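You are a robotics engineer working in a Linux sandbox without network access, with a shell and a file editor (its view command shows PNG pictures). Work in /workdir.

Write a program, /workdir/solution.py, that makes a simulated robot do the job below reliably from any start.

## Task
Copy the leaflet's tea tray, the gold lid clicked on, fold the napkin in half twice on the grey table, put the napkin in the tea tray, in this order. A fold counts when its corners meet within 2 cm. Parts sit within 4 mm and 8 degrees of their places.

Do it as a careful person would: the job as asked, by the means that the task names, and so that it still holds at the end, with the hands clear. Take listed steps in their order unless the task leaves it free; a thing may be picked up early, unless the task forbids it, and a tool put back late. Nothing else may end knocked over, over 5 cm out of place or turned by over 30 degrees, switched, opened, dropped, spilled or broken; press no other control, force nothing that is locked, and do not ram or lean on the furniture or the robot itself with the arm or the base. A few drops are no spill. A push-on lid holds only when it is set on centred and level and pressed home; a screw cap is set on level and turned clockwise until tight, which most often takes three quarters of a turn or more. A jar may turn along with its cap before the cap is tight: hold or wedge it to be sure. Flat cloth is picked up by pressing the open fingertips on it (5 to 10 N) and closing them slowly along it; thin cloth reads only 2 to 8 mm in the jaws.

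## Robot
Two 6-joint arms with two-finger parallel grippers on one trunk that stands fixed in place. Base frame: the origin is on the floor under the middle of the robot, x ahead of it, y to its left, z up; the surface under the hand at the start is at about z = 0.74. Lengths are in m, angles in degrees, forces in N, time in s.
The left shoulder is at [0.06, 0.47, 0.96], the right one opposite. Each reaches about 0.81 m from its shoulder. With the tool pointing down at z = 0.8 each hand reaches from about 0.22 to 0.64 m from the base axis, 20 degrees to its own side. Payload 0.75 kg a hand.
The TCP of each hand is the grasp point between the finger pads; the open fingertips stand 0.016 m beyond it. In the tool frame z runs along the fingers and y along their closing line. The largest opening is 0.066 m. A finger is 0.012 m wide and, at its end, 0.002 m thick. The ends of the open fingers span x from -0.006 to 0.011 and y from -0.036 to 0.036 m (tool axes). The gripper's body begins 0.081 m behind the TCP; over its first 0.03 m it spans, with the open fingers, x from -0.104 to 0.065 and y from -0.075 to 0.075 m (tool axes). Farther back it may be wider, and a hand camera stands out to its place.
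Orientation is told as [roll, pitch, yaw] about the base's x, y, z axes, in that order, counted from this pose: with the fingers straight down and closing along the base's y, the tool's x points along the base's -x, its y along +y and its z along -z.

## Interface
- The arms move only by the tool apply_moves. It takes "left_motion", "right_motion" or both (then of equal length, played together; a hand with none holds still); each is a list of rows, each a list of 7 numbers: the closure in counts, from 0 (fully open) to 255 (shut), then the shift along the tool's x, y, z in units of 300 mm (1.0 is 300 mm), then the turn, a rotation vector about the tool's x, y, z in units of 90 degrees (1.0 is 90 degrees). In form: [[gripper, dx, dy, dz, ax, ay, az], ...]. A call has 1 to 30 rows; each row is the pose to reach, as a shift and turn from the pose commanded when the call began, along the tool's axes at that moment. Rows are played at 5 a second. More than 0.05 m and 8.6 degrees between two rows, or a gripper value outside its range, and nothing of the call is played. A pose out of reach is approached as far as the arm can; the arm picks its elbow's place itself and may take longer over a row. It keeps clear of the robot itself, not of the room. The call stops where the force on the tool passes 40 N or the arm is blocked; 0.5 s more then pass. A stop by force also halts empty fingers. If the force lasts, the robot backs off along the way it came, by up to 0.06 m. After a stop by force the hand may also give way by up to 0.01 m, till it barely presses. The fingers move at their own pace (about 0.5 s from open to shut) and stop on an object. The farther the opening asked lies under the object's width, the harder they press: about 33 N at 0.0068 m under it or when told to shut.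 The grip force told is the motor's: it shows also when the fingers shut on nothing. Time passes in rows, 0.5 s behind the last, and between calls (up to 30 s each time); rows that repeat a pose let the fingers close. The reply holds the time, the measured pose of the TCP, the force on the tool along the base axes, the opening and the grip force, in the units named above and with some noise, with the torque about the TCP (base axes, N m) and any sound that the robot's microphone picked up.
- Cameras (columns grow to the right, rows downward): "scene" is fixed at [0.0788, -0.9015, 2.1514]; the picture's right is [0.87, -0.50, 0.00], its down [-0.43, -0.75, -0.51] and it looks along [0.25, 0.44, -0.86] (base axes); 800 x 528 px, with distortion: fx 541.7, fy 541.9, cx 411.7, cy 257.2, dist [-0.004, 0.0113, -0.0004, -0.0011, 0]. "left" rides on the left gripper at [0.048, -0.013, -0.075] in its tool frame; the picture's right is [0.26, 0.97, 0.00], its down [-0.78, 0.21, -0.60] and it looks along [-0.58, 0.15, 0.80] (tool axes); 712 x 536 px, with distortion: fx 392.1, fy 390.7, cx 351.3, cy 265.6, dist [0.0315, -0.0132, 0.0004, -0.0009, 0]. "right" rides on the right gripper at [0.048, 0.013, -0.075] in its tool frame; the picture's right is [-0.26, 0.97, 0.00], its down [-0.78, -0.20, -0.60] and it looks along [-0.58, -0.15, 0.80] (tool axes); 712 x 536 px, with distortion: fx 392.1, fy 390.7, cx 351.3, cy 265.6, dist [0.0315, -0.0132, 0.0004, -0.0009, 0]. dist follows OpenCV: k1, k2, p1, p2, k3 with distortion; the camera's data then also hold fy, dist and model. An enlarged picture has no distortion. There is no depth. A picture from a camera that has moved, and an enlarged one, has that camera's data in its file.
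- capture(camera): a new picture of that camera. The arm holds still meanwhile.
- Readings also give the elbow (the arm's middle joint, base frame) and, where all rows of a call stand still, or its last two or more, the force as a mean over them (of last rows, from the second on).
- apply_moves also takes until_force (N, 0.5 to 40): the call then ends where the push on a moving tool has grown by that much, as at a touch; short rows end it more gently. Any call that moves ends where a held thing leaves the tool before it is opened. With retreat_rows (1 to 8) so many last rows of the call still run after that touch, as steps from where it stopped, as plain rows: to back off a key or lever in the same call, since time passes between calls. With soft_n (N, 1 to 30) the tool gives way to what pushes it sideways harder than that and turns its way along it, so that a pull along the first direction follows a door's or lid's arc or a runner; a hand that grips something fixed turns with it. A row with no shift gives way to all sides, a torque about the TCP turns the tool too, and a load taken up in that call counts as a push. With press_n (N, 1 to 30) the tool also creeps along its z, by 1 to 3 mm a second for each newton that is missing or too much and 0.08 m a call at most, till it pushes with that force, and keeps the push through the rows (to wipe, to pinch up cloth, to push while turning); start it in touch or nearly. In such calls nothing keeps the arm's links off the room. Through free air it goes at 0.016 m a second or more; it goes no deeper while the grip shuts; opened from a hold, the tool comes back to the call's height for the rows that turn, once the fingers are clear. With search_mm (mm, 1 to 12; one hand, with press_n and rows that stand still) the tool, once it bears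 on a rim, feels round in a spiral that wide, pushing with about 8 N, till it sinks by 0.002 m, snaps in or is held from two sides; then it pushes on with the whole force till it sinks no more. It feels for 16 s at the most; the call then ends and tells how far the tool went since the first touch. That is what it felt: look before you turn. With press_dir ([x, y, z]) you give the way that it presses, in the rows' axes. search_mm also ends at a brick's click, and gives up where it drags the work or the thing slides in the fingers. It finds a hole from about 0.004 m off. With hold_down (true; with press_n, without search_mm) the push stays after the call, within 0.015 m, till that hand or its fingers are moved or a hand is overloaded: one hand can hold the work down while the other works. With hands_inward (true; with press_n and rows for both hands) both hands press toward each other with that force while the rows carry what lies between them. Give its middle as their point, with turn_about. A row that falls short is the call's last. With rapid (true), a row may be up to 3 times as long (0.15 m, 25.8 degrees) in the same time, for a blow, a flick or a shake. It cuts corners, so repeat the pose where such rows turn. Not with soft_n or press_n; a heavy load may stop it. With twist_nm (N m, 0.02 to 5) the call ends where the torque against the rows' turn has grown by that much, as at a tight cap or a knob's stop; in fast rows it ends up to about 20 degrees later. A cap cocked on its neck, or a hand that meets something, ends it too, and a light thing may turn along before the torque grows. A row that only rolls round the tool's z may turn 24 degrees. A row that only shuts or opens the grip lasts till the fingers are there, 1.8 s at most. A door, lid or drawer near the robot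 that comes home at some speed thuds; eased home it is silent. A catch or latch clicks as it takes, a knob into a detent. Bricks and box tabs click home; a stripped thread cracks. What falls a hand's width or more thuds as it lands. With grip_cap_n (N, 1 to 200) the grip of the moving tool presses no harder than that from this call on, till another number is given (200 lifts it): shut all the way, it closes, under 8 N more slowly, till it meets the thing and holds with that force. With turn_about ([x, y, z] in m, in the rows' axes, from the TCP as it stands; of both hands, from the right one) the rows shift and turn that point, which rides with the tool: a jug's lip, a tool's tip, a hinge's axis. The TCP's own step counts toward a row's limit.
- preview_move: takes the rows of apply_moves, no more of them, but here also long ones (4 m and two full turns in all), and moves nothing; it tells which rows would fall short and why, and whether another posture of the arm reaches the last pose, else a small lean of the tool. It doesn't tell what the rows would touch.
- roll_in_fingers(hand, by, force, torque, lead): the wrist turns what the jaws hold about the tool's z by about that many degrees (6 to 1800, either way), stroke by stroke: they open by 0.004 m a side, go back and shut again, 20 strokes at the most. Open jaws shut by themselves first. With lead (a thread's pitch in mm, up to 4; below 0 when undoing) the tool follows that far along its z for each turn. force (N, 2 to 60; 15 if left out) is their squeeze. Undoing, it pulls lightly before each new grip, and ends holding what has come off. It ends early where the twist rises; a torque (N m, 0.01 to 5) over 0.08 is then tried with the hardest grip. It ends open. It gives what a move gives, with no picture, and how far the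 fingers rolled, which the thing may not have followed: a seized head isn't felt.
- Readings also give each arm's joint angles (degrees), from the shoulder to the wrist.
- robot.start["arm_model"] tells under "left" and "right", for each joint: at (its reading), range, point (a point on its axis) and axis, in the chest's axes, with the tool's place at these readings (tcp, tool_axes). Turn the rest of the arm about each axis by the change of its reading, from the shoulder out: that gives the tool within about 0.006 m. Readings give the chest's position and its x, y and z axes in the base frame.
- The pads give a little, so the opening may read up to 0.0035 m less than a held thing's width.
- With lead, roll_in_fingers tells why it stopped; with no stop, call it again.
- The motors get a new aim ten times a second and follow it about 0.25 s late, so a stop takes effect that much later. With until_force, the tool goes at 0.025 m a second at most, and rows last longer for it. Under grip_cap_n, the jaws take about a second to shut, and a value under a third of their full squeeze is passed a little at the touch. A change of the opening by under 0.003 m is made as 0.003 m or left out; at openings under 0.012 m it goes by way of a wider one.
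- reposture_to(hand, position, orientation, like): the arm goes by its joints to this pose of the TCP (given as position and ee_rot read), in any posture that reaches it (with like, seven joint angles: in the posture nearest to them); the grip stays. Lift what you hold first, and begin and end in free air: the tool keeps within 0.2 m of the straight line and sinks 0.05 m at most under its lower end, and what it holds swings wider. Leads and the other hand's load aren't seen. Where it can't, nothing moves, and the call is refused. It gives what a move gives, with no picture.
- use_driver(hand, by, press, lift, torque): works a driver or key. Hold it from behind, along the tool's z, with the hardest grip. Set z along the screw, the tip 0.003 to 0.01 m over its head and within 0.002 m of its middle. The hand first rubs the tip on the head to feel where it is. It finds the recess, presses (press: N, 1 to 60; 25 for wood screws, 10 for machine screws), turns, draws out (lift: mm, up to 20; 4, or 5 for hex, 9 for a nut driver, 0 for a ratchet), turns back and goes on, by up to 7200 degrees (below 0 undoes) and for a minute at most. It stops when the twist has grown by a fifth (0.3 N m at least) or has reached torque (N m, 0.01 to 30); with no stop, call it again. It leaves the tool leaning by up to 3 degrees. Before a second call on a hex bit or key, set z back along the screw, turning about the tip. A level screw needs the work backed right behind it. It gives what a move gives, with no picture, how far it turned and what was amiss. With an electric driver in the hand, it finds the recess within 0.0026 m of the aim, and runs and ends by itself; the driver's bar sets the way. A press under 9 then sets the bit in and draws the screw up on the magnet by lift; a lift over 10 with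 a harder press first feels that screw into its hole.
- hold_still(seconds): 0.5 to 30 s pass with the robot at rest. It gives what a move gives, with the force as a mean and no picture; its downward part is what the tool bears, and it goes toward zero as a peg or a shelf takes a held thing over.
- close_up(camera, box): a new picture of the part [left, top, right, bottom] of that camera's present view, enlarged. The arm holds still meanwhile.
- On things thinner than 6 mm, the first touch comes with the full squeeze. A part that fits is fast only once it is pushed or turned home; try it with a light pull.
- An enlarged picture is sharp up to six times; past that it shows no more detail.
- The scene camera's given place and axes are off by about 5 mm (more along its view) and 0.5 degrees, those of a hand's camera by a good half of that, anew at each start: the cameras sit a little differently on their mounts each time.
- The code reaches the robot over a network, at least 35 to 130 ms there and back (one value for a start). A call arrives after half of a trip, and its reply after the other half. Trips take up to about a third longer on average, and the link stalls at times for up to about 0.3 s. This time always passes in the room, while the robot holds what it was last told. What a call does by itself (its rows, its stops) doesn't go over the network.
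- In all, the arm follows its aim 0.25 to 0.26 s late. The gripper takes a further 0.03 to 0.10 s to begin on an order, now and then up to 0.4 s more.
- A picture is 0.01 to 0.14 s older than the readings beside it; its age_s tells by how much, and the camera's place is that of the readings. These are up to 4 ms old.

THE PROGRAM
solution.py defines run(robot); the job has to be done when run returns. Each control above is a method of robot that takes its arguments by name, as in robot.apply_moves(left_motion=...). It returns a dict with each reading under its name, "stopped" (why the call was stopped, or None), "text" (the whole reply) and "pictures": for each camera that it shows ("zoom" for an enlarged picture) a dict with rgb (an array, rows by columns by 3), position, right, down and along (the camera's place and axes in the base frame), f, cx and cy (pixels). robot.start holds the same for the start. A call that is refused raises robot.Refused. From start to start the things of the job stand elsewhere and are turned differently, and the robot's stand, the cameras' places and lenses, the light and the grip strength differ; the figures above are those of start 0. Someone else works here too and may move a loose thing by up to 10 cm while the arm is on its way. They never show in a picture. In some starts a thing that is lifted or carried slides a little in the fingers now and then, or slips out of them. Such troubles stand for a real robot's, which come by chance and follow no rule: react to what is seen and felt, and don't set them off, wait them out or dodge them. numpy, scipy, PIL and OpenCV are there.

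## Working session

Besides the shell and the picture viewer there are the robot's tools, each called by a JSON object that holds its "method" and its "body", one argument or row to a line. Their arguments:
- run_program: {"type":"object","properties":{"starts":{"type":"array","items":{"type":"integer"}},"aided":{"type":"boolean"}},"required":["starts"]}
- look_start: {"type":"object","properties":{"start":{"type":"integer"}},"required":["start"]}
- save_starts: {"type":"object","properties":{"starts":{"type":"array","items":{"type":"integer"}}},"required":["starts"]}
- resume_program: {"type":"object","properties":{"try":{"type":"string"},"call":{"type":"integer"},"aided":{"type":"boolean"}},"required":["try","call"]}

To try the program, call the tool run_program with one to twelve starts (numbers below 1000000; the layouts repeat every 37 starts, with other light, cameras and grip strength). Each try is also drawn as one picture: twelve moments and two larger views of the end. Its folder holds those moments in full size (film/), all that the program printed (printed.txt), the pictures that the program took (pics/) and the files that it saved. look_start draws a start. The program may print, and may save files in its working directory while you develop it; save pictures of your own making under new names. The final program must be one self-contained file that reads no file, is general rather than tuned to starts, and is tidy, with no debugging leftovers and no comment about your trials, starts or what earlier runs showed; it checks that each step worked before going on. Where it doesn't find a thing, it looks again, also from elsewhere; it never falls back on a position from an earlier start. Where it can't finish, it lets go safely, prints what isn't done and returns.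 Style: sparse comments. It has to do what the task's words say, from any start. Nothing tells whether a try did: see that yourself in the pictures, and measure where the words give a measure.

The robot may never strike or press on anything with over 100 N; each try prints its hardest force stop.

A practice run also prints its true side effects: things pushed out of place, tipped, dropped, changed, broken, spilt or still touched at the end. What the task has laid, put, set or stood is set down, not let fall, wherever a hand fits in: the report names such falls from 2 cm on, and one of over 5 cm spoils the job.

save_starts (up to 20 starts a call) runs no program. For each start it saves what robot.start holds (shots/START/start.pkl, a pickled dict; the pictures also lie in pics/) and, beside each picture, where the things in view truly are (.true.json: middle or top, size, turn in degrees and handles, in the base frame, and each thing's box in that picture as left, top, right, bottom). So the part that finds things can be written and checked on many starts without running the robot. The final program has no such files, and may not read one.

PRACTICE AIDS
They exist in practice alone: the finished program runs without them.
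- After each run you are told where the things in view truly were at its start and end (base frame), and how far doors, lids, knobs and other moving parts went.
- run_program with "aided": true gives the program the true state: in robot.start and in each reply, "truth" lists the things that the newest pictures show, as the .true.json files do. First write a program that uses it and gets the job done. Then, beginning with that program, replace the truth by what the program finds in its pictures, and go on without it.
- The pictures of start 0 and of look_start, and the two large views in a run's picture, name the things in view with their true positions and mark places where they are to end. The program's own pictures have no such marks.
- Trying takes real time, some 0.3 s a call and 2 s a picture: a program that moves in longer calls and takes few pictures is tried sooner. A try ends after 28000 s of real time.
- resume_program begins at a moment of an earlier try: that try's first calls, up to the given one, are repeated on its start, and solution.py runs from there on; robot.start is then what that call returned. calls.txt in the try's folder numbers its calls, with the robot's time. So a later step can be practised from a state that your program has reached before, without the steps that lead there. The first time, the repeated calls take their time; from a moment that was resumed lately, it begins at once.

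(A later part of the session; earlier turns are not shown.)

```bash
cd /workdir; cat src/e_cloth.py
```

```text
CLOTH_Z, CELL, INSET = TABLE_Z + 0.002, 0.002, 0.022
CLOTH_AREA = (0.12, -0.68), (0.82, 0.42)
X, Y = np.eye(2)


def turned(vector, degrees):
    return about_z(np.radians(degrees))[:2, :2] @ vector


def heading_of(vector):
    return np.degrees(np.arctan2(vector[1], vector[0]))


def orange(view, colours):
    """Above 0 on the napkin."""
    tones = np.log((colours + 5) / (view.arm.grey + 5))
    return np.minimum(tones[..., 0] - tones[..., 2] - 0.5, tones[..., 0] - tones[..., 1] - 0.1)


def edge_beyond(view, point, out, z, span=0.008):
    """How far beyond the point the cloth ends, or None if that does not show."""
    steps = np.arange(-0.02, 0.02, 0.0004)
    points = point + np.linspace(-span, span, 9)[:, None, None] * turned(out, 90) + steps[:, None] * out
    pixels = view.project(np.dstack([points, np.full(points.shape[:2], z)]))
    cloth, shown = orange(view, view.sample(pixels)) > 0, view.shows(pixels)
    ends = cloth[:, :-1] & ~cloth[:, 1:] & shown[:, :-1] & shown[:, 1:]
    found = [steps[np.flatnonzero(line)[-1]] + 0.0002 for line in ends if line.any()]
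    return np.median(found) if len(found) > 2 else None


class Outline:
    """The napkin's outline on the table, gathered from pictures."""

    def __init__(self, tray):
        self.tray, self.votes = tray, 0
        self.rim, self.unseen = np.zeros((0, 2)), np.zeros((0, 2))

    def add(self, view, z=CLOTH_Z):
        points, colours, shown = view.from_above(z, *CLOTH_AREA, CELL)
        cloth, rays = orange(view, colours) > 0, unit(view.eye - points)
        for lift in (0, TRAY_HEIGHT):
            cloth &= np.any(abs((points + rays * lift / rays[..., 2:] - self.tray.place) @ self.tray.axes[:, :2]) > TRAY_HALF + 0.004, 2)
        shown &= rays[..., 2] > 0.5
        self.votes = self.votes + np.where(cloth, 1, -1) * shown * (rays[..., 2] / norm(view.eye - points)) ** 3
        blobs = cv2.morphologyEx((self.votes > 0).astype(np.uint8), cv2.MORPH_OPEN, np.ones((3, 3)))
        contours = cv2.findContours(blobs, cv2.RETR_EXTERNAL, cv2.CHAIN_APPROX_NONE)[0]
        contours = [c for c in contours if points[c[:, 0, 1], c[:, 0, 0], 0].min() < 0.62]
        if contours:
            columns, rows = max(contours, key=cv2.contourArea)[:, 0].T
            self.rim = points[rows, columns, :2]
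            self.unseen = self.rim[cv2.dilate((self.votes == 0).astype(np.uint8), np.ones((5, 5)))[rows, columns] > 0]

    def corners(self):
        """Near right, far right, far left and near left."""
        angle = np.radians((cv2.minAreaRect(self.rim.astype(np.float32))[2] + 45) % 90 - 45)
        diagonals = box_corners((-1, -1), (1, 1)) @ about_z(angle)[:2, :2].T
        return self.rim[np.argmax(self.rim @ diagonals.T, 0)]

    def corner_near(self, corner, middle):
        near = self.rim[norm(self.rim - corner) < 0.04]
        found = near[np.argmax(near @ (corner - middle))] if len(near) else None
        return None if found is None or np.any(norm(self.unseen - found) < 0.008) else found


class Napkin:
    """Folds the napkin and lays it in the tray."""

    def __init__(self, bench):
        self.bench, self.arms, self.left, self.right = bench, bench.arms, bench.left, bench.right
        self.floor = {arm: CLOTH_Z for arm in self.arms}

    def look_at(self, arm, points, heading, outline):
        """Adds a picture that shows the points, from as near and as steep as can be."""
        points, best = np.c_[points, [CLOTH_Z] * len(points)], None
        middle = points.mean(0)
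        for distance in (0.16, 0.2, 0.25, 0.3, 0.36, 0.42):
            for swivel in range(-120, 121, 15):
                pose = self.bench.view_pose(arm, middle, distance, swivel)
                if pose and self.bench.free(pose):
                    rays = compose(pose, arm.camera)[0] - points
                    cost = 200 * max(0.025 - arm.margins(pose, points).min(), 0) + 5 * (norm(rays) ** 2 / rays[:, 2]).max()
                    cost += abs(arm.bearing(middle) + swivel - heading) / 150
                    if best is None or cost < best[0]:
                        best = cost, pose
        if best:
            arm.open_to(FULL_OPENING)
            self.bench.travel(arm, best[1])
            arm.resync()
            outline.add(arm.look())
        return outline

    def survey(self, points, outline=None):
        """Looks at the given points, then wherever the outline is still unseen."""
        outline, points = outline or Outline(self.bench.tray), list(points)
        for _ in range(9):
            if not points:
                if len(outline.rim) and len(outline.unseen) < 6:
                    return outline
                near = (norm(outline.unseen[:, None] - outline.unseen) < 0.08).sum(1)
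                points = [outline.unseen[np.argmax(near)]] if len(near) else [np.random.uniform((0.3, -0.2), (0.6, 0.2))]
            point = at(points.pop(0), CLOTH_Z)
            arm, other = self.arms[::1 if point[1] > 0 else -1]
            self.bench.park(other)
            arm.open_to(FULL_OPENING)
            poses = (self.bench.view_pose(arm, point, distance, swivel) for distance in (0.36, 0.25) for swivel in (0, 30, -30))
            self.bench.travel(arm, next((pose for pose in poses if pose), self.bench.rest_pose(arm)))
            outline.add(arm.look())
        raise Trouble("the napkin's outline was not found")

    def above(self, poses, height):
        return {arm: (at(point, self.floor[arm] + height), axes) for arm, (point, axes) in poses.items()}

    def approach(self, poses, opening, height=0.035):
        for arm, (tips, axes) in self.above(poses, height).items():
            arm.open_to(opening)
            self.bench.travel(arm, (tips - axes @ PINCH, axes))
            arm.resync()

    def touch_down(self, poses, forces):
        glide([self.above(poses, 0.009)], 0.01)
        for arm, (tips, axes) in self.above(poses, 0.006).items():
            arm.settle(tips - axes @ PINCH, axes, 0.001, 2)
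        glide([self.above(poses, 0.001)], 0.003)
        press({arm: forces[arm] for arm in poses})

    def lift(self, arms, height, shift=(0, 0)):
        glide([self.above({arm: (arm.tips()[:2] + shift, arm.pose()[1]) for arm in arms}, height)], 0.007)
        for arm in arms:
            arm.resync()

    @staticmethod
    def work_jaws(forces, opening, still=(0, 0), pace=0.0052):
        """Slowly moves the pressed fingertips to an opening. The finger that lies toward `still` stays where it is."""
        for _ in range(5):
            start = max(arm.read("opening") for arm in forces)
            end = max(opening, 0.014)
            widths = np.r_[np.linspace(start, end, 2 + int(abs(start - end) / pace)) if abs(start - end) > 0.004 else [], opening]
            shifts = (start - np.r_[widths[1:], opening]) / 2 + 0.002 * np.sign(start - opening)
            poses = {arm: forward(arm.side, arm.aim) for arm in forces}
            plans = {arm: [inverse(arm.side, place + shift * at(still, 0), axes) for shift in shifts] for arm, (place, axes) in poses.items()}
            if not send(plans, widths)["stopped"]:
                break
            for arm in forces:
                arm.open_to(min(other.read("opening") for other in forces))
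            press(forces)
        for arm in forces:
            arm.open_to(opening)

    def side_axes(self, arm, point, along, lean):
        """Axes for closing along a direction with the hand leaning in from its own side, by as much more as the reach needs."""
        for more in range(0, 24, 2):
            axes = hand_axes(heading_of(along) - 90 * arm.outward, lean + more)
            if arm.reaches(at(point, CLOTH_Z) - axes @ PINCH, axes, 0.007):
                break
        return axes

    def side_corners(self, arm, corners, along):
        """The two corners on the hand's side, as that hand sees them from close by."""
        expected, heading = corners[2:] if arm is self.left else corners[:2], heading_of(along) - 90 * arm.outward
        outline, found = self.look_at(arm, expected, heading, Outline(self.bench.tray)), []
        for corner in expected:
            seen = outline.corner_near(corner, corners.mean(0))
            if seen is None:
                seen = self.look_at(arm, [corner], heading, Outline(self.bench.tray)).corner_near(corner, corners.mean(0))
            if seen is None or norm(seen - corner) > 0.025:
                raise Trouble("the napkin is not where it was")
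            found.append(seen)
        LOG('  corners', arm.side, ((found - expected) * 1000).round().tolist())
        return np.array(found)

    def pinch_midline(self, corners):
        along, poses = unit(corners[1] + corners[2] - corners[0] - corners[3]), {}
        for arm in self.arms:
            self.bench.park(arm)
        for arm in self.arms:
            point = self.side_corners(arm, corners, along).mean(0) - 0.015 * arm.outward * turned(along, 90)
            poses[arm] = point, self.side_axes(arm, point, along, 14)
        self.approach(poses, 0.053, 0.03)
        forces = dict.fromkeys(self.arms, 7)
        self.touch_down(poses, forces)
        self.work_jaws(forces, 0)
        for arm, (_, axes) in poses.items():
            self.floor[arm] = arm.tips()[2] - 0.001 - 0.005 * abs(axes[2, 0])
        LOG('PINCH 1', [(arm.read('opening'), round(self.floor[arm], 4)) for arm in self.arms])
        return poses

    def fold_once(self, poses, crease, y):
        """Lifts the napkin by its midline till both halves hang, and lays them down away from the robot."""
        half = norm(self.left.tips() - self.right.tips()) / 2
        self.lift(self.arms, 0.02)
        glide([{arm: arm.tilted(at(arm.tips(), TABLE_Z + 0.187), poses[arm][1], X) for arm in self.arms}], 0.012)

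        def pose(ahead, height, tilt=0.0):
            return {arm: arm.tilted(np.array([crease - 0.215 + ahead, y + arm.outward * half, self.floor[arm] + height]),
                                    about_y(np.radians(tilt)) @ hand_axes(-90 * arm.outward, 14), -X) for arm in self.arms}

        way = np.array([(0, 0.165), (0.085, 0.151), (0.125, 0.122), (0.17, 0.072), (0.215, 0.014)])
        glide([pose(0, 0.185), pose(*way[0])], 0.012)
        run = np.r_[0, np.cumsum(norm(np.diff(way, axis=0)))]
        marks = np.r_[np.linspace(0, run[-1] - 0.012, 1 + int(np.ceil((run[-1] - 0.012) / 0.04)))[1:], run[-1] - 0.003, run[-1]]
        stops = [pose(np.interp(s, run, way[:, 0]), np.interp(s, run, way[:, 1]), 8 * max(2 * s / run[-1] - 1, 0)) for s in marks]
        send({arm: arm.aims_for([arm.drawn_in(tips - axes @ PINCH, axes) for tips, axes in (stop[arm] for stop in stops)]) for arm in self.arms}, rapid=True)
        send({arm: [arm.aim] for arm in self.arms}, [0.018])
        glide([pose(0.239, 0.018, 8), pose(0.243, 0.04)], 0.008)
        for arm in self.arms:
            arm.open_to(FULL_OPENING)
            arm.resync()

    def spin(self, middle, across, goal, angle, radius, thickness):
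        """Turns the cloth on the table with a fingertip of each hand, the left one toward `across` from its middle."""
        def pose(share, height):
            poses = {}
            for arm in self.arms:
                point = middle + share * (goal - middle) + arm.outward * (radius + 0.004 * min(4 * share, 1)) * turned(across, share * angle)
                heading = 0.35 * (heading_of(across) + share * angle - 90) - 70 * arm.outward
                poses[arm] = arm.tilted(at(point, self.floor[arm] + thickness + height), hand_axes(heading, 24), turned(X, arm.bearing(point)))
            return poses

        self.approach(pose(0, 0), 0)
        glide([pose(0, 0.008)], 0.012)
        glide([pose(0, -0.005)], 0.004)
        glide([pose(share, -0.005) for share in np.arange(1, 17) / 16], 0.016)
        self.withdraw()

    def withdraw(self):
        self.lift(self.arms, 0.04)
        for arm in self.arms:
            arm.open_to(FULL_OPENING)
        glide([{arm: (arm.tips() + [0, 0.05 * arm.outward, 0.05], arm.pose()[1]) for arm in self.arms}], 0.025)
        for arm in self.arms:
            self.bench.park(arm)

    def see_strip(self, middle):
        outline = self.look_at(self.right, middle + box_corners((0, -0.09), (0.18, 0.09)), 60, Outline(self.bench.tray))
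        self.look_at(self.right, middle + box_corners((-0.18, -0.09), (-0.02, 0)), 90, outline)
        self.bench.park(self.right)
        self.look_at(self.left, middle + box_corners((-0.18, 0), (-0.02, 0.09)), -90, outline)
        return self.survey([], outline)

    def pinch_end(self, corners, along):
        """Pinches both layers at the strip's near corners: one fingertip rubs the very edge toward the other."""
        across, opening = turned(along, 90), V['op']
        edges = {self.left: corners[3] - INSET * across, self.right: corners[0] + 0.016 * across}
        insets, forces = {self.left: V['e'], self.right: 0.003}, {self.left: V['F'], self.right: 9}
        for attempt in range(3):
            poses = {arm: (edge + (insets[arm] + opening / 2) * along, self.side_axes(arm, edge, along, 26)) for arm, edge in edges.items()}
            self.approach(poses, opening, 0.022)
            for arm, (point, axes) in poses.items():
                view = arm.look()
                shift = -(edge_beyond(view, edges[arm], -along, self.floor[arm]) or 0.0) * along
                if arm is self.left:
                    shift += (edge_beyond(view, point + INSET * across, across, self.floor[arm]) or 0.0) * across
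                LOG('  edge', arm.side, (shift * 1000).round(1))
                edges[arm], poses[arm] = edges[arm] + shift, (point + shift, axes)
            for again in (True, True, False):
                self.touch_down(poses, forces)
                for arm, (point, axes) in list(poses.items()):
                    inset = edge_beyond(arm.look(), arm.tips()[:2] - along * arm.read("opening") / 2, -along, self.floor[arm], 0.016)
                    LOG('  pressed', arm.side, 'seen', inset and round(inset * 1000, 1), 'roll %.1f' % np.degrees(arm.pose()[1][2, 1] * np.sign(arm.pose()[1][:2, 1] @ along)))
                    poses[arm] = point + 0.6 * (insets[arm] - (inset or 0)) * along, axes
                    if not again or inset is None or abs(inset - insets[arm]) < (0.0018 if arm is self.left else 0.0025):
                        del poses[arm]
                if not poses:
                    break
                self.lift(list(poses), 0.012)
            GAPS('2 pressed')  #D
            self.work_jaws(forces, 0, along, 0.004)
            view = self.left.look()
            behind = self.left.tips()[:2] - np.linspace(0.018, 0.03, 5)[:, None, None] * along + np.linspace(-0.006, 0.004, 5)[:, None] * across
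            pixels = view.project(np.dstack([behind, np.full((5, 5), self.floor[self.left])]))
            left_behind = np.mean((orange(view, view.sample(pixels)) > 0) & view.shows(pixels))
            LOG('PINCH 2', [arm.read('opening') for arm in self.arms], 'behind', left_behind, view.shows(pixels).mean()); REL(self.left)
            if left_behind < 0.25 and all(arm.read("opening") > 0.0008 for arm in self.arms):
                return
            self.work_jaws(forces, opening, along, 0.004)
            self.lift(self.arms, 0.022)
        raise Trouble("the napkin's end could not be pinched")

    def far_corner(self, arm, along):
        outline = Outline(self.bench.tray)
        outline.add(arm.look())
        ahead = outline.rim[(outline.rim - arm.tips()[:2]) @ along > 0.03]
        if not len(ahead):
            raise Trouble("the napkin's far end does not show")
        return ahead[np.argmax(ahead @ turned(along, 45 * arm.outward))]

    def fold_again(self, corners):
        """Raises the strip's near end, which draws the far end nearer, and carries it over to the far end."""
        along = unit(corners[1] + corners[2] - corners[0] - corners[3])
        self.pinch_end(corners, along)
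        self.lift(self.arms, 0.016, 0.004 * along)
        starts = {arm: arm.tips()[:2] for arm in self.arms}
        width = norm(starts[self.left] - starts[self.right])

        def pose(points, ahead, height, tilt=0.0):
            axes = {arm: turn(at(turned(along, 90), 0) * np.radians(tilt)) @ hand_axes(heading_of(along) - 90 * arm.outward, 26) for arm in self.arms}
            return {arm: arm.tilted(at(points[arm] + ahead * along, self.floor[arm] + height), axes[arm], along) for arm in self.arms}

        glide([pose(starts, 0, 0.06), pose(starts, -0.01, 0.155)], 0.01)
        glide([pose(starts, 0.09, 0.125)], 0.012)
        far = {arm: self.far_corner(arm, along) for arm in self.arms}
        GAPS('2 mid'); REL(self.left); LOG('  far', [(far[a] * 1000).round().tolist() for a in self.arms], FAR())  #D
        across = unit(far[self.left] - far[self.right] + 2 * width * turned(along, 90))
        along = turned(across, -90)
        goal = far[self.left] - INSET * across - 0.038 * along
        goals = {self.left: goal, self.right: goal - width * across}
        glide([pose(goals, -0.04, 0.07, V['tilt'] / 2), pose(goals, -0.008, 0.03, V['tilt']), pose(goals, 0, 0.015, V['tilt'])], 0.012)
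        self.left.look(); GAPS('2 laid'); LOG('  tips', [((a.tips()[:2] - goals[a]) * 1000).round().tolist() for a in self.arms], [a.read('wrist_force') for a in self.arms]); REL(self.left)  #D
        send({arm: [arm.aim] for arm in self.arms}, [V['rel']])
        self.left.look()  #D
        glide([pose(goals, V['sweep'], 0.015, V['tilt']), pose(goals, V['sweep'], 0.05, V['tilt'] / 2)], 0.006)
        self.left.look(); GAPS('2 free')  #D
        for arm in self.arms:
            arm.open_to(0)
            arm.resync()
        starts = {self.left: goals[self.left] - 0.004 * across, self.right: goals[self.right] + 0.008 * across}
        glide([pose(starts, -0.026, 0.05), pose(starts, -0.026, 0.005)], 0.01)
        forces = dict.fromkeys(self.arms, 3)
        press(forces)
        self.work_jaws(forces, FULL_OPENING, -along)
        self.lift(self.arms, 0.04)
        self.left.look(); GAPS('2 spread')  #D
        self.withdraw()
        return far[self.left] - 0.086 * along - 0.082 * across, along

    def put_in_tray(self, outline):
        """Draws the folded napkin by its last crease over the rim into the basin."""
        arm, tray, corners, depth = self.right, self.bench.tray, outline.corners(), 0.04
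        along = unit(corners[1] - corners[0])
        inward, crease = turned(along, 90), corners[:2].mean(0)
        band = (outline.rim[abs((outline.rim - crease) @ along) < 0.02] - crease) @ inward
        point = crease + (np.median(band[band < 0.08]) + depth / 2 - 0.008) * inward
        poses = {arm: (point, turn(at(along, 0) * np.radians(2)) @ hand_axes(heading_of(along), 20))}
        self.approach(poses, depth + 0.016)
        self.touch_down({arm: poses[arm]}, {arm: 5})
        arm.look(); GAPS('3 pressed')  #D
        self.work_jaws({arm: 5}, 0, inward)
        LOG('PINCH 3', arm.read('opening')); arm.look(); GAPS('3 pinched')  #D
        self.lift([arm], 0.02)
        self.lift([arm], 0.038, -0.01 * inward)
        basin = tray.place + tray.axes @ at(BASIN.mean(0), 0)

        def pose(y, height, roll):
            return {arm: (basin + tray.axes @ [0, y, height], turn(np.radians([roll, 0, 0])) @ hand_axes(0, 8))}

        end = depth - 0.105
        glide([pose(min(TRAY_HALF[1] + 0.03, arm.tips()[1] - basin[1] - 0.05), 0.04, 15), pose(TRAY_HALF[1] - 0.06, 0.045, 15)], 0.01)
        arm.look(); GAPS('3 rim')  #D
        glide([pose(end + 0.04, 0.038, 15), pose(end, 0.02, 30)], 0.01)
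        arm.look(); GAPS('3 laid')  #D
        arm.set_opening(0.018)
        glide([pose(end - depth, 0.035, 30), pose(end - depth - 0.01, 0.08, 20)], 0.008)
        arm.open_to(FULL_OPENING)
```

```bash
cd /workdir; cat src/a_kin.py src/c_arm.py
```

```text
import cv2
import numpy as np
from scipy.optimize import least_squares
from scipy.spatial.transform import Rotation

UP = np.array([0.0, 0.0, 1.0])
DOWN_AXES = np.diag([-1.0, 1.0, -1.0])
SHOULDER = {"left": np.array([0.06, 0.47, 0.96]), "right": np.array([0.06, -0.47, 0.96])}
UPPER_ARM, FOREARM, HAND = np.array([0.0595, 0.0, 0.3]), 0.3, 0.2
JOINT_LOW = np.radians([-170, -100, 14, -170, 8, -170])
JOINT_HIGH = np.radians([170, 68, 172, 170, 122, 170])
REACH, FULL_OPENING = 0.598, 0.066
BIAS_SPREAD = 0.03
STIFFNESS = np.array([216.0, 216, 216, 72, 72, 72])
PINCH = np.array([0.0035, 0.0, 0.015])


class Trouble(Exception):
    """A step did not work."""


def norm(v):
    return np.linalg.norm(v, axis=-1)


def unit(v):
    return v / (norm(v)[..., None] + 1e-12)


def at(xy, z):
    return np.array([xy[0], xy[1], z])


def cross(a, b):
    return a[..., 0] * b[..., 1] - a[..., 1] * b[..., 0]


def compose(outer, inner):
    return outer[0] + outer[1] @ inner[0], outer[1] @ inner[1]


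def relative(frame, pose):
    return frame[1].T @ (pose[0] - frame[0]), frame[1].T @ pose[1]


def swing(a, b):
    """The shortest turn that takes direction a to b."""
    normal = np.cross(a, b)
    return turn(unit(normal if norm(normal) > 1e-9 else np.array([1.0, 0, 0])) * np.arctan2(norm(normal), a @ b))


def axes_about(axis):
    return swing(UP, axis)


def turn(vector):
    return cv2.Rodrigues(np.asarray(vector, float))[0]


def turn_vector(matrix):
    return Rotation.from_matrix(matrix).as_rotvec()


def about_y(a):
    return turn([0, a, 0])


def about_z(a):
    return turn([0, 0, a])


def hand_axes(heading, lean=0.0, spin=0.0):
    """Tool axes with the fingers leaning from straight down toward the heading (degrees)."""
    a, b, c = np.radians([heading, lean, spin])
    return about_z(a) @ about_y(-b) @ about_z(c) @ DOWN_AXES


def forward(side, q):
    upper = about_z(q[0]) @ about_y(q[1])
    fore = upper @ about_y(q[2])
    axes = fore @ about_z(q[3]) @ about_y(q[4]) @ about_z(q[5])
    return SHOULDER[side] + upper @ UPPER_ARM + FOREARM * fore[:, 2] + HAND * axes[:, 2], axes


def joint_axes(side, q):
    """A point on each joint's axis, and the axes."""
    frames = [about_z(q[0])]
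    for about, angle in zip((about_y, about_y, about_z, about_y, about_z), q[1:]):
        frames.append(frames[-1] @ about(angle))
    elbow = SHOULDER[side] + frames[1] @ UPPER_ARM
    wrist = elbow + FOREARM * frames[2][:, 2]
    return np.array([SHOULDER[side]] * 2 + [elbow] * 2 + [wrist] * 2), np.array([f[:, i] for f, i in zip(frames, (2, 1, 1, 2, 1, 2))])


def inverse(side, place, axes):
    wrist = place - HAND * axes[:, 2] - SHOULDER[side]
    span, upper, crook = norm(wrist), norm(UPPER_ARM), np.arctan2(UPPER_ARM[0], UPPER_ARM[2])
    rise = np.arccos(np.clip((upper ** 2 + span ** 2 - FOREARM ** 2) / (2 * upper * span), -1, 1))
    bend = np.arccos(np.clip((span ** 2 - upper ** 2 - FOREARM ** 2) / (2 * upper * FOREARM), -1, 1))
    q = [np.arctan2(wrist[1], wrist[0]), np.arctan2(norm(wrist[:2]), wrist[2]) - rise - crook, bend + crook]
    m = (about_z(q[0]) @ about_y(q[1] + q[2])).T @ axes
    return np.array(q + [np.arctan2(m[1, 2], m[0, 2]), np.arccos(np.clip(m[2, 2], -1, 1)), np.arctan2(m[2, 1], -m[2, 0])])


def joint_slack(q):
    """How far each joint's aim lies from the joint under gravity, and the half width of its friction band."""
    upper, fore, hand = np.sin([q[1] + 0.196, q[1] + q[2], q[1] + q[2] + q[4]])
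    shoulder = 0.92 * upper + 0.6 * fore + 0.14 * hand
    sag = [0, -shoulder, -0.6 * fore - 0.1 * hand, 0, -0.4 * hand, 0]
    band = [0.26, 0.1 + 0.57 * abs(shoulder), 0.52, 0.2, 0.2, 0.35]
    return np.radians(sag), np.radians(band)


def hand_points(opening):
    """Points on the outside of the fingers, the camera and the gripper's body, in the tool frame."""
    points = []
    for s in (0, 0.006, 0.012, 0.02, 0.03, 0.04, 0.052, 0.065, 0.08):
        for x in np.linspace(-0.0012 - 0.36 * s, 0.0086 + 0.205 * s, 3):
            points += [(x, side * (opening / 2 + y), 0.015 - s) for side in (1, -1) for y in (0.1 * s, 0.0023 + 0.42 * s)]
    points += [(x, y, -0.07) for x in (0.035, 0.05, 0.065) for y in (-0.03, -0.01, 0.01, 0.03)]
    points += [(x, y, -0.081) for x in np.linspace(-0.104, 0.03, 7) for y in np.linspace(-0.075, 0.075, 7)]
    points += [(0.065, y, z) for y in np.linspace(-0.06, 0.06, 5) for z in (-0.081, -0.11, -0.14)]
    return np.array(points)


def body_points(kind):
    a, z = (g.ravel() for g in np.meshgrid(np.linspace(0, 2 * np.pi, 12, endpoint=False), np.linspace(0, kind.height, 4)))
    return np.c_[kind.radius * np.cos(a), kind.radius * np.sin(a), z]


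class Arm:
    """One arm, moved in calibrated coordinates, with its joints' sag and friction fed forward."""

    STILL = np.radians([0.025, 0.025, 0.035, 0.08, 0.08, 0.25])

    def __init__(self, robot, readings, side):
        self.robot, self.readings, self.side = robot, readings, side
        self.shoulder, self.outward = SHOULDER[side], 1 if side == "left" else -1
        s = self.outward
        sight = np.array([[0.256 * s, 0.967, 0], [-0.7755, 0.205 * s, -0.597], [-0.577, 0.153 * s, 0.802]]).T
        self.camera = np.array([0.048, -0.013 * s, -0.075]), turn(turn_vector(sight))
        self.bias = np.zeros(6)
        self.greys, self.grey = [], np.array([145.0, 150.0, 150.0])
        self.grip, self.held = 0.0, None
        self.aim, self.synced = None, False
        self.guess_aim()
        camera, share = View(robot.start["pictures"][side], self).fit_camera()
        if share > 0.6:
            self.camera = camera
        self.first = View(robot.start["pictures"][side], self)
        self.room = cv2.distanceTransform(self.first.clear.astype(np.uint8), cv2.DIST_L2, 3)

    def read(self, name):
        return self.readings[f"{self.side}_{name}"]

    def joints(self):
        axes = Rotation.from_euler("xyz", self.read("ee_rot"), degrees=True).as_matrix() @ DOWN_AXES
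        return inverse(self.side, np.array(self.read("position")), axes)

    def pose(self):
        return forward(self.side, self.joints() + self.bias)

    def bearing(self, place):
        return np.degrees(np.arctan2(place[1] - self.shoulder[1], place[0] - self.shoulder[0]))

    def span(self, place, axes):
        return norm(place - HAND * axes[:, 2] - self.shoulder)

    def reaches(self, place, axes, margin=0.0):
        if self.span(place, axes) > REACH - margin:
            return False
        q = inverse(self.side, place, axes)
        return bool(np.all(q > JOINT_LOW + 8 * margin) and np.all(q < JOINT_HIGH - 8 * margin))

    def drawn_in(self, place, axes):
        """The pose, pulled toward the shoulder if it is out of reach."""
        inward = at(unit((self.shoulder - place + HAND * axes[:, 2])[:2]), 0)
        for _ in range(300):
            if self.span(place, axes) < REACH - 0.001 and inverse(self.side, place, axes)[1] < JOINT_HIGH[1]:
                break
            place = place + 0.001 * inward
        return place, axes

    def tilted(self, tips, axes, toward, margin=0.004):
        """The fingertips' pose, tilted toward a direction as little as the reach needs."""
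        pivot = np.cross(UP, at(toward, 0))
        turned = (turn(pivot * np.radians(angle)) @ axes for angle in sorted(range(-60, 61), key=abs))
        return tips, next((t for t in turned if self.reaches(tips - t @ PINCH, t, margin)), axes)

    def margins(self, pose, points):
        """How far the points would show from the picture's border and the open fingers, at their own distance."""
        eye, axes = compose(pose, self.camera)
        local = (points - eye) @ axes
        spots = local[:, :2] / np.maximum(local[:, 2:], 0.01) * self.first.f + self.first.centre
        columns, rows = np.clip(spots, 0, np.array(self.room.shape[::-1]) - 1).astype(int).T
        return self.room[rows, columns] * norm(local) / self.first.f

    def note(self, reply):
        if "out of reach" in reply["text"]:
            reply["stopped"] = reply["stopped"] or "a pose was out of reach"
        self.readings.update(reply)
        return reply

    def look(self):
        view = View(self.robot.capture(camera=self.side)["pictures"][self.side], self)
        view.note_grey()
        return view

    def guess_aim(self):
        q = self.joints()
        self.aim, self.synced = q + joint_slack(q)[0], False

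    def resync(self):
        """Makes the commanded pose known again; only in free air."""
        if self.synced:
            return
        self.guess_aim()
        place, axes = forward(self.side, self.aim)
        angles = Rotation.from_matrix(axes @ DOWN_AXES).as_euler("xyz", degrees=True)
        try:
            self.note(self.robot.reposture_to(hand=self.side, position=place.tolist(), orientation=angles.tolist(),
                                              like=self.read("joint angles")))
            self.synced = True
        except self.robot.Refused:
            pass

    def line(self, stops, step=0.036, start=None):
        """Poses along straight lines through the stops, one a row, slowing down at each stop."""
        place, axes = start or self.pose()
        poses = []
        for i, (goal, goal_axes) in enumerate(stops):
            rotation = turn_vector(goal_axes @ axes.T)
            count = int(np.ceil(max(norm(goal - place) / step, np.degrees(norm(rotation)) / 6.5) + 1e-6))
            shares = np.arange(1, count + 1) / count
            if norm(goal - place) / count > (0.004 if i == len(stops) - 1 else 0.016):
                shares = np.r_[0.35 / count, shares[:-1], 1 - 0.4 / count, 1 - 0.1 / count, 1]
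            poses += [self.drawn_in(place + s * (goal - place), turn(s * rotation) @ axes) for s in shares]
            place, axes = goal, goal_axes
        return poses

    def aims_for(self, poses, trim=False):
        q = self.joints()
        sag, band = joint_slack(q)
        lead = self.aim - q - sag
        excess = (lead - np.clip(lead, -band, band)) * trim
        aims, anchor, lead = [], q, np.zeros(6)
        for place, axes in poses:
            goal = inverse(self.side, place, axes) - self.bias
            moving = abs(goal - anchor) > self.STILL
            lead = np.where(moving, np.sign(goal - anchor), lead)
            anchor = np.where(moving, goal, anchor)
            sag, band = joint_slack(goal)
            aims.append(goal + sag + band * lead + excess * (excess * lead > 0))
        return aims

    def row_for(self, aim):
        shift, axes = relative(forward(self.side, self.aim), forward(self.side, aim))
        return [self.grip, *(shift / 0.3).tolist(), *(turn_vector(axes) / (np.pi / 2)).tolist()]

    def move(self, *stops, step=0.036, **options):
        return play({self: self.aims_for(self.line(stops, step))}, **options)

    def settle(self, place, axes, within=0.0007, tries=4):
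        for _ in range(tries):
            if norm(self.pose()[0] - place) < within and norm(turn_vector(axes @ self.pose()[1].T)) < 0.012:
                break
            play({self: self.aims_for(self.line([(place, axes)], 0.012), trim=True)})

    def pressing_aim(self, force):
        """The aim at which the fingertips press straight down from where they are, driven by the shoulder alone."""
        q = self.joints()
        points, pivots = joint_axes(self.side, q + self.bias)
        sag, band = joint_slack(q)
        return q + sag - force * np.cross(pivots, self.tips() - points)[:, 2] / STIFFNESS + band * [0, 1, 0, 0, 0, 0]

    def tips(self):
        place, axes = self.pose()
        return place + axes @ PINCH

    def relax(self):
        """Stops pressing on whatever the hand touches."""
        q = self.joints()
        return play({self: [q + joint_slack(q)[0]]})

    def open_to(self, opening):
        self.grip = float(np.clip(255 * (1 - opening / FULL_OPENING), 0, 255))

    def set_opening(self, opening, **options):
        self.open_to(opening)
        return play({self: [self.aim]}, **options)

    def feel(self, rows, **options):
        """Plays rows under force control, after which the commanded pose is no longer known."""
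        reply = self.note(self.robot.apply_moves(**{f"{self.side}_motion": rows}, **options))
        self.guess_aim()
        return reply


def play(plans, **options):
    """Plays joint aims, a row each, for one arm or both."""
    arms = list(plans)
    steps = [np.array([arm.aim for arm in arms])]
    for i in range(max(len(aims) for aims in plans.values())):
        last, aims = steps[-1], np.array([plans[arm][min(i, len(plans[arm]) - 1)] for arm in arms])
        for count in range(1 + int(abs(aims - last).max() / 0.3), 99):
            between = np.linspace(last, aims, count + 1)
            changes = [relative(forward(arm.side, a[k]), forward(arm.side, b[k])) for k, arm in enumerate(arms) for a, b in zip(between, between[1:])]
            if all(norm(shift) < 0.047 and norm(turn_vector(axes)) < 0.14 for shift, axes in changes):
                break
        steps += list(between[1:])
    for begin in range(1, len(steps), 30):
        reply = send({arm: [aims[i] for aims in steps[begin:begin + 30]] for i, arm in enumerate(arms)}, **options)
        if reply["stopped"]:
            break
    return reply


def send(plans, openings=None, **options):
    """One call with the joint aims as they are, and with an opening for each row if these are given."""
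    rows = {f"{arm.side}_motion": [] for arm in plans}
    for arm, aims in plans.items():
        for i, aim in enumerate(aims):
            if openings is not None:
                arm.open_to(openings[i])
            rows[f"{arm.side}_motion"].append(arm.row_for(aim))
    reply = arm.note(arm.robot.apply_moves(**rows, **options))
    for arm, aims in plans.items():
        arm.aim = aims[-1]
        if reply["stopped"]:
            arm.guess_aim()
    return reply


def glide(stops, step):
    """Takes the fingertips of one hand, or of both in step, through stops: {arm: (fingertips, axes)}."""
    now = {arm: (arm.tips(), arm.pose()[1]) for arm in stops[0]}
    poses = {arm: [] for arm in now}
    for stop in stops:
        turns = {arm: turn_vector(stop[arm][1] @ now[arm][1].T) for arm in now}
        count = 1 + int(max(max(norm(stop[arm][0] - now[arm][0]) / step, np.degrees(norm(turns[arm])) / 4) for arm in now))
        shares = np.arange(1, count + 1) / count
        if stop is stops[-1]:
            shares = np.r_[shares[:-1], 1 - 0.4 / count, 1 - 0.1 / count, 1]
        for arm, (tips, axes) in now.items():
            for share in shares:
                turned = turn(share * turns[arm]) @ axes
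                poses[arm].append(arm.drawn_in(tips + share * (stop[arm][0] - tips) - turned @ PINCH, turned))
        now = stop
    return play({arm: arm.aims_for(poses[arm]) for arm in poses})


def press(forces):
    """Presses the fingertips straight down where they touch."""
    aims = {arm: arm.pressing_aim(force) for arm, force in forces.items()}
    return play({arm: [*np.linspace(arm.aim, aim, 4)[1:], aim] for arm, aim in aims.items()})
```

```bash
cd /workdir; cat src/d_job.py
```

```text
PARTS_AREA = (0.2, 0.0), (0.84, 0.66)


def clearance(points, things):
    """The least distance from points to the things, taken as cylinders."""
    least = 1.0
    for thing in things:
        offsets = points - thing.place
        z = offsets @ thing.axis
        out = np.sqrt(np.maximum((offsets ** 2).sum(-1) - z ** 2, 0)) - thing.kind.radius
        up = np.maximum(z - thing.kind.height, -z)
        least = min(least, np.where((out > 0) & (up > 0), np.hypot(out, up), np.maximum(out, up)).min())
    return least


class Held:
    """A part in the fingers, with its pose in the tool frame."""

    def __init__(self, kind, local):
        self.kind, self.local = kind, local

    def seen_from(self, tool):
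        fit = Fit(*compose(tool, self.local))
        fit.kind = self.kind
        return fit

    def tool_for(self, place, axis, axes):
        """The tool's pose, as near the given axes as can be, that stands the part on a place."""
        axes = swing(axes @ self.local[1][:, 2], axis) @ axes
        return place - axes @ self.local[0], axes


class Bench:
    """The two arms and what they know of the table."""

    def __init__(self, robot):
        readings = dict(robot.start)
        self.left, self.right = self.arms = [Arm(robot, readings, side) for side in ("left", "right")]
        self.tray = Thing(None)
        self.loose, self.placed, self.landmarks = [], [], [self.tray]

    def calibrate(self):
        calibrate(self.arms, self.landmarks)

    def doubt(self, arm):
        """How far the tilt of the arm's camera may be off."""
        count = sum(1 if thing.kind else 3 for thing in self.landmarks for look in thing.looks if look[0] is arm)
        return 0.05 if count < 8 else 0.02

    def obstacles(self, but=None):
        return [thing for thing in self.loose + self.placed if thing is not but]

    def free(self, pose):
        """Whether the open hand at that pose keeps off the things, the tray and the robot's own body."""
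        points = pose[0] + hand_points(FULL_OPENING) @ pose[1].T
        over_tray = np.all(abs((points - self.tray.place) @ self.tray.axes[:, :2]) < TRAY_HALF + 0.01, 1)
        return clearance(points, self.obstacles()) > 0.01 and np.all(points[over_tray, 2] > TABLE_Z + TRAY_HEIGHT + 0.01) and points[:, 0].min() > 0.165

    def route(self, arm, goal, margin=0.014):
        """The lowest way to a pose, up, across and down, that keeps the hand and its load off everything."""
        start, points = arm.pose(), hand_points(FULL_OPENING if arm.held is None else arm.read("opening"))
        if arm.held:
            points = np.vstack([points, arm.held.local[0] + body_points(arm.held.kind) @ arm.held.local[1].T])
        across = np.cross(unit(at(goal[0] - start[0], 0)), UP)
        middle = turn(turn_vector(goal[1] @ start[1].T) / 2) @ start[1]
        for lift in np.arange(0, 0.2, 0.015):
            for aside in (0, 0.05, -0.05, 0.1, -0.1):
                lows = [TABLE_Z + TRAY_HEIGHT * (p[1] < -0.1) + 0.012 - (points @ axes.T)[:, 2].min() + lift for p, axes in (start, goal)]
                ends = [(at(p, max(p[2], *lows)), axes) for p, axes in (start, goal)]
                stops = [ends[0]] + [((ends[0][0] + ends[1][0]) / 2 + aside * across, middle)] * bool(aside) + [ends[1]]
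                poses = arm.line(stops[1:], 0.02, stops[0])
                if all(arm.reaches(*pose) and pose[0][0] > 0.23 for pose in poses):
                    if clearance(np.vstack([p + points @ axes.T for p, axes in poses[1:-1] or poses]), self.obstacles()) > margin:
                        return stops[int(norm(ends[0][0] - start[0]) < 0.002):] + [goal] * bool(norm(ends[1][0] - goal[0]) > 1e-6)
        return None

    def travel(self, arm, goal):
        stops = self.route(arm, goal) or self.route(arm, goal, 0.002)
        if stops is None:
            stops = [(at(arm.pose()[0], max(arm.pose()[0][2], 0.95)), arm.pose()[1]), self.rest_pose(arm, 0.97),
                     (at(goal[0], max(goal[0][2], 0.95)), goal[1]), goal]
        reply = arm.move(*stops)
        self.check_hold(arm)
        if reply["stopped"]:
            raise Trouble(f"the {arm.side} arm was stopped on its way: {reply['stopped']}")

    def check_hold(self, arm):
        if arm.held and arm.read("opening") < arm.held.kind.width * 0.6 - 0.004:
            name, arm.held = arm.held.kind.name, None
            raise Trouble(f"the {name} slipped out")

    @staticmethod
    def rest_pose(arm, z=0.95):
        return np.array([0.42, 0.33 * arm.outward, z]), hand_axes(-20 * arm.outward)

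    def park(self, arm):
        if arm.pose()[0][1] * arm.outward < 0.25:
            self.travel(arm, self.rest_pose(arm))

    @staticmethod
    def view_pose(arm, point, distance, swivel=0):
        """A pose from which the point shows clear of the fingers, from as straight above as the arm can."""
        ray = unit(np.array([0.002, 0, 0.06]) - arm.camera[0])
        for lean in range(-18, 50, 4):
            axes = hand_axes(arm.bearing(point) + swivel, lean)
            place = point - axes @ (arm.camera[0] + distance * ray)
            if arm.reaches(place, axes, 0.01) and place[0] > 0.24:
                return place, axes
        return None

    def notice(self, view, low, high):
        """Enters the loose parts that a picture shows within an area."""
        doubt = self.doubt(view.arm)
        wanted = list(PARTS)
        for thing in self.placed + [view.arm.held] * bool(view.arm.held):
            wanted.remove(thing.kind)
        seen = []
        for fit in view.find_parts(dict.fromkeys(wanted), low, high, doubt, self.placed):
            if any(norm((fit.place - thing.place)[:2]) < 0.035 for thing in self.placed):
                continue
            same = [thing for thing in self.loose if thing.kind is fit.kind and thing not in seen]
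            same.sort(key=lambda thing: norm((thing.place - fit.place)[:2]))
            known = same and any(look[0] is view.arm for look in same[0].looks)
            if same and norm((same[0].place - fit.place)[:2]) < (0.004 + 1.6 * doubt * norm(fit.place - view.eye) + 0.015 * (not known)):
                thing = same[0]
            else:
                if same and len(same) + sum(thing.kind is fit.kind for thing in seen) >= wanted.count(fit.kind):
                    self.loose.remove(same[0])
                thing = Thing(fit.kind)
                self.loose.append(thing)
                self.landmarks.append(thing)
            thing.seen(view, fit)
            seen.append(thing)
        self.calibrate()
        return seen

    def search(self, arm, low, high, found, distance=0.36):
        """Looks over an area, from the pose that shows most that is unseen, till found() or all is seen."""
        cells = np.array([(x, y, TABLE_Z + 0.02) for x in np.arange(low[0], high[0], 0.025) for y in np.arange(low[1], high[1], 0.025)])
        need = np.ones(len(cells))
        poses = [self.view_pose(arm, cell, distance, swivel) for cell in cells[::11] for swivel in (-35, 0, 35)]
        poses = [pose for pose in poses if pose]
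        steep = [unit(compose(pose, arm.camera)[0] - cells)[:, 2] for pose in poses]
        shown = [(arm.margins(pose, cells) > 0.03) * np.clip(3 * sine - 1.6, 0, 0.9) for pose, sine in zip(poses, steep)]
        for _ in range(10):
            if found() or not poses:
                break
            gains = np.array(shown) @ need
            best = int(np.argmax(gains))
            if gains[best] < 4:
                break
            need *= 1 - shown.pop(best)
            self.travel(arm, poses.pop(best))
            self.notice(arm.look(), low, high)
        return found()

    def find_tray(self):
        arm = self.right
        for point in ((0.45, -0.38), (0.5, -0.28), (0.5, -0.5), (0.38, -0.2), (0.58, -0.4)):
            self.travel(arm, self.view_pose(arm, at(point, TABLE_Z), 0.38))
            view = arm.look()
            fit = view.find_tray(self.doubt(arm))
            if fit and fit.share > 0.6 and fit.count > 200:
                self.tray.seen(view, fit)
                self.calibrate()
                break
        else:
            raise Trouble("the tray was not found")
        for offset, distance, swivel in (((0.08, -0.06), 0.22, -30), ((0.08, 0.09), 0.2, 25)):
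            pose = self.view_pose(arm, self.tray.place + self.tray.axes @ at(offset, TRAY_HEIGHT), distance, swivel)
            if pose:
                self.travel(arm, pose)
                self.see_tray(arm.look(), 2)

    def see_tray(self, view, slack=1.0):
        things = self.obstacles() + ([view.arm.held.seen_from(view.tool)] if view.arm.held else [])
        mark = self.tray.axes.T @ (view.tool[0] - self.tray.place) * [1, 1, 0]

        def edges(place, axes, eye):
            return tray_edges(place - axes @ mark, axes, eye)

        spread = np.array([0.003, 0.003, 0.002, 0.008, 0.008, 0.01]) * slack
        fit = view.fit(edges, self.tray.place + self.tray.axes @ mark, self.tray.axes, spread, things, TRAY_TINT)
        fit.place = fit.place - fit.axes @ mark
        if fit.share < 0.45 or fit.count < 30:
            return None
        if fit.count > 100:
            self.tray.seen(view, fit)
            self.calibrate()
        return fit

    @staticmethod
    def grasp_pose(kind, place, heading, lean):
        axes = hand_axes(heading, lean)
        return place + max(kind.grasp, 0.003 + 0.006 * abs(np.sin(np.radians(lean)))) * UP - axes @ PINCH, axes

    def grasp_costs(self, arm, kind, place, lean, opening, things):
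        """For each heading at which the hand can hold the part at that place: (cost, heading)."""
        points, costs = hand_points(opening), []
        for swivel in range(-120, 121, 10):
            tool, axes = self.grasp_pose(kind, place, arm.bearing(place) + swivel, lean)
            if arm.reaches(tool, axes, 0.008) and arm.reaches(tool + 0.04 * UP, axes, 0.004):
                hand = tool + points @ axes.T
                room = clearance(np.vstack([hand, hand + 0.025 * UP, hand - 0.03 * axes[:, 2]]), things)
                if room > 0.001 and hand[points[:, 2] < 0, 2].min() > TABLE_Z + 0.008:
                    tight = max(0.016 - room, 0) / 0.003
                    straight = max(0.45 - inverse(arm.side, tool, axes)[4], 0) / 0.1
                    stretch = max(arm.span(tool, axes) - 0.57, 0) / 0.015
                    costs.append((tight ** 2 + straight ** 2 + stretch ** 2 + (swivel / 60) ** 2, arm.bearing(place) + swivel))
        return costs

    def plan(self, arm, thing, goals):
        """The lean and headings with which the arm takes the part and sets it on one of the goals (place, cost)."""
        kind, things, best = thing.kind, self.obstacles(thing), None
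        for lean in (0, 5, 10, 15, 20, 25, 30, 35, 40, 45, 50):
            if best and best[0] < (lean / 14) ** 2:
                break
            takes = self.grasp_costs(arm, kind, thing.place, lean, min(kind.width + 0.02, FULL_OPENING), things)
            for place, cost in goals if takes else ():
                near = [other for other in things if norm((other.place - place)[:2]) > 0.01]
                for put, heading in self.grasp_costs(arm, kind, place, lean, kind.width + 0.006, near):
                    total = (lean / 14) ** 2 + min(takes)[0] + cost + put
                    if best is None or total < best[0]:
                        best = total, lean, min(takes)[1], place, heading
        return best and best[1:]

    def spots(self, arm, thing):
        """Free places between the arms where a part can wait for the other hand, with their costs."""
        other, spots = self.arms[arm is self.left], []
        for x in (0.36, 0.39, 0.42, 0.46):
            for y in (-0.06, -0.03, 0.0, 0.03):
                place = np.array([x, y, TABLE_Z])
                room = clearance(place[None] + 0.005 * UP, self.obstacles(thing))
                inside = self.napkin_depth(place)
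                if room > 0.07 and abs(inside) > 0.035:
                    stretch = max(norm((place - other.shoulder)[:2]) - 0.55, 0) / 0.025
                    spots.append((place + 0.0015 * (inside > 0) * UP, stretch ** 2 + max(0.13 - room, 0) * 30))
        return spots

    def napkin_depth(self, place):
        corners = self.napkin
        return min(cross(unit(b - a), place[:2] - a) for a, b in zip(corners, np.roll(corners, -1, 0)))

    def see_held(self, view, slack=1.0):
        held = view.arm.held
        guess = held.seen_from(view.tool)
        fit = view.fit_part(held.kind, guess.place, guess.axis, np.array([0.002, 0.002, 0.002, 0.04, 0.04, 0]) * slack)
        if fit.share < 0.5 and slack < 2:
            return self.see_held(view, 3)
        if fit.share > 0.4:
            held.local = relative(view.tool, (fit.place, fit.axes))
        LOG(f"   held {held.kind.name} share {fit.share:.2f} n {fit.count} at {np.round(held.local[0] * 1000, 1)} tilt {np.round(np.degrees(fit.axis[:2]), 1)}")
        return fit.share > 0.4

    def take(self, arm, thing, goals):
        """Picks the part up, and returns the goal and the hand's axes for setting it down."""
        kind = thing.kind
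        arm.open_to(FULL_OPENING)
        for _ in range(4):
            plan = self.plan(arm, thing, goals)
            if not plan:
                raise Trouble(f"the {arm.side} hand cannot get at the {kind.name}")
            lean, heading, goal, goal_heading = plan
            tool, axes = self.grasp_pose(kind, thing.place, heading, lean)
            back = max(kind.height - kind.grasp + 0.022, 0.04)
            above = back * UP - 0.03 * at(axes[:, 2], 0) - 0.012 * axes[:, 0]
            self.travel(arm, arm.drawn_in(tool + above, axes))
            arm.resync()
            view = arm.look()
            expected = thing.place
            seen = self.notice(view, expected[:2] - 0.13, expected[:2] + 0.13)
            same = [other for other in seen if other.kind is kind and (other is thing or thing not in self.loose)]
            if not same:
                self.loose = [other for other in self.loose if other is not thing]
                raise Trouble(f"the {kind.name} is not where it was")
            thing = same[0]
            LOG(f"  take {kind.name} {arm.side} lean {lean} heading {heading:.0f} off {np.round((thing.last_seen()[0] - expected) * 1000, 1)}")
            if norm((thing.place - expected)[:2]) < 0.012:
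                break
        else:
            raise Trouble(f"the {kind.name} does not stay put")
        place = thing.last_seen()[0]
        tool, axes = self.grasp_pose(kind, place, heading, lean)
        arm.open_to(kind.width + 0.02)
        over = tool + (kind.height - kind.grasp + 0.005) * UP
        arm.move((over, axes), step=0.015)
        arm.settle(over, axes, 0.0015, 2)
        arm.move((tool, axes), step=0.012)
        arm.settle(tool, axes, 0.0012, 2)
        LOG(f"   miss {np.round(axes.T @ (arm.pose()[0] - tool) * 1000, 1)}")
        local = relative(arm.pose(), (place, np.eye(3)))
        arm.set_opening(0)
        self.loose.remove(thing)
        LOG(f"   opening {arm.read('opening')} force {arm.read('finger_force')}")
        if abs(arm.read("opening") + 0.0015 - kind.width) > 0.005:
            arm.set_opening(kind.width + 0.02)
            arm.move((tool + above, axes), step=0.015)
            raise Trouble(f"the grasp missed the {kind.name}")
        arm.held = Held(kind, (local[0] - [0, (local[0] + local[1][:, 2] * kind.grasp)[1], 0], local[1]))
        arm.move((tool + 0.015 * UP, axes), step=0.01)
        self.check_hold(arm)
        return goal, hand_axes(goal_heading, lean)

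    def let_go(self, arm, extra):
        """Opens a little, and lifts the hand clear of the part."""
        kind, (place, axes) = arm.held.kind, arm.pose()
        arm.relax()
        arm.set_opening(kind.width + extra)
        arm.held = None
        arm.move((place + (kind.height - kind.grasp + 0.008) * UP, axes), step=0.012)
        arm.open_to(FULL_OPENING)
        arm.move((place + max(kind.height - kind.grasp + 0.03, 0.045) * UP - 0.03 * at(axes[:, 2], 0) - 0.012 * axes[:, 0], axes))
        arm.resync()

    def set_down(self, arm, place, axes):
        held = arm.held
        tool, axes = held.tool_for(place, UP, axes)
        self.travel(arm, (tool + 0.016 * UP, axes))
        self.see_held(arm.look())
        tool, axes = held.tool_for(place, UP, axes)
        arm.move((tool + 0.006 * UP, axes), (tool - 0.005 * UP, axes), step=0.004)
        self.check_hold(arm)
        LOG(f"   set down {np.round((arm.pose()[0] - tool) * 1000, 1)} F {arm.read('wrist_force')}")
        thing = Thing(held.kind)
        thing.place = at(held.seen_from(arm.pose()).place, TABLE_Z)
        self.let_go(arm, 0.014)
        self.loose.append(thing)
        self.landmarks.append(thing)
        self.notice(arm.look(), place[:2] - 0.05, place[:2] + 0.05)

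    def seat(self, arm, seat, drop, axes):
        """Sets the held part into its seat, given in the tray's frame, which it enters by drop."""
        held, tray = arm.held, (self.tray.place, self.tray.axes)
        tool, axes = held.tool_for(tray[0] + tray[1] @ seat, UP, axes)
        self.travel(arm, (tool + (drop + 0.014) * UP, axes))
        for gap in (0.005, 0.003, 0.003):
            view = arm.look()
            self.see_held(view)
            fit = self.see_tray(view)
            LOG(f"   tray {fit and (round(fit.share, 2), fit.count, np.round((fit.place + fit.axes @ seat - tray[0] - tray[1] @ seat) * 1000, 1))}")
            if fit:
                local = relative(view.tool, (fit.place, fit.axes))
                tray = compose(arm.pose(), local)
            tool, axes = held.tool_for(tray[0] + tray[1] @ seat, UP, axes)
            miss = held.seen_from(arm.pose()).place - tray[0] - tray[1] @ seat
            LOG(f"   over seat {np.round(miss * 1000, 1)}")
            if gap < 0.005 and norm(miss[:2]) < 0.001:
                break
            arm.settle(tool + (drop + gap) * UP, axes, 0.0006)
            self.check_hold(arm)
        arm.move((tool - 0.004 * UP, axes), step=0.003)
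        self.check_hold(arm)
        LOG(f"   seated {np.round((arm.pose()[0] - tool) * 1000, 1)} F {arm.read('wrist_force')}")
        if arm.pose()[0][2] - tool[2] > drop / 2:
            reply = arm.feel([[arm.grip] + [0] * 6] * 3, press_n=10, search_mm=4, press_dir=(axes.T @ -UP).tolist())
            LOG(f"   searched {np.round((arm.pose()[0] - tool) * 1000, 1)} {reply['stopped']} | {reply['text'][-300:]}")
        if held.kind is GOLD_LID:
            reply = arm.feel([[arm.grip] + [0] * 6] * 10, press_n=26, press_dir=(axes.T @ -UP).tolist())
            LOG(f"   pressed {np.round((arm.pose()[0] - tool) * 1000, 1)} {reply['stopped']} | {reply['text'][-300:]}")
        self.let_go(arm, 0.008)
        thing = Thing(held.kind, TABLE_Z + seat[2])
        thing.place = self.tray.place + self.tray.axes @ seat
        self.placed.append(thing)
        view = arm.look()
        fit = view.fit_part(held.kind, tray[0] + tray[1] @ seat, UP, [0.002, 0.002, 0.003, 0.05, 0.05, 0], self.obstacles(thing) if held.kind in (CUP, POT, CADDY) else ())
        tray = self.see_tray(view)
        if tray:
            top = tray.axes.T @ (fit.place + fit.axes @ thing.mark - tray.place) - thing.mark
            LOG(f"   after share {fit.share:.2f} off {np.round((top - seat) * 1000, 1)} tilt {np.round(np.degrees(tray.axes.T @ fit.axis)[:2], 1)}")
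            thing.seat = at(top, seat[2])
        else:
            thing.seat = seat
        return thing

    def install(self, kind, seat, drop):
        for _ in range(6):
            try:
                def found():
                    return [thing for thing in self.loose if thing.kind is kind]
                if not found() and not self.search(self.left, *PARTS_AREA, found):
                    raise Trouble(f"the {kind.name} was not found")
                thing = min(found(), key=lambda thing: thing.place[1])
                goals = [(self.tray.place + self.tray.axes @ seat, 0)]
                if norm((thing.place - self.right.shoulder)[:2]) < 0.64 and self.plan(self.right, thing, goals):
                    self.park(self.left)
                    return self.seat(self.right, seat, drop, self.take(self.right, thing, goals)[1])
                self.park(self.right)
                self.set_down(self.left, *self.take(self.left, thing, self.spots(self.left, thing)))
            except Trouble as trouble:
                print(trouble)
        raise Trouble(f"the {kind.name} is not in its place")

    def lay_tray(self):
        floor = TRAY_HEIGHT - SOCKET_DEPTH
        cup = self.install(CUP, at(SOCKETS[0], floor), SOCKET_DEPTH)
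        self.install(CUP, at(SOCKETS[1], floor), SOCKET_DEPTH)
        self.install(STRAINER, cup.seat + 0.028 * UP, 0.026)
        pot = self.install(POT, at(SOCKETS[2], floor), SOCKET_DEPTH)
        caddy = self.install(CADDY, at(SOCKETS[3], floor), SOCKET_DEPTH)
        self.install(POT_LID, pot.seat + 0.068 * UP, 0.007)
        self.install(GOLD_LID, caddy.seat + 0.056 * UP, 0.011)

    def begin(self):
        for arm in self.arms:
            arm.resync()
        self.find_tray()
        self.search(self.left, *PARTS_AREA, lambda: len(self.loose) == len(PARTS) and self.doubt(self.left) < 0.03)
```

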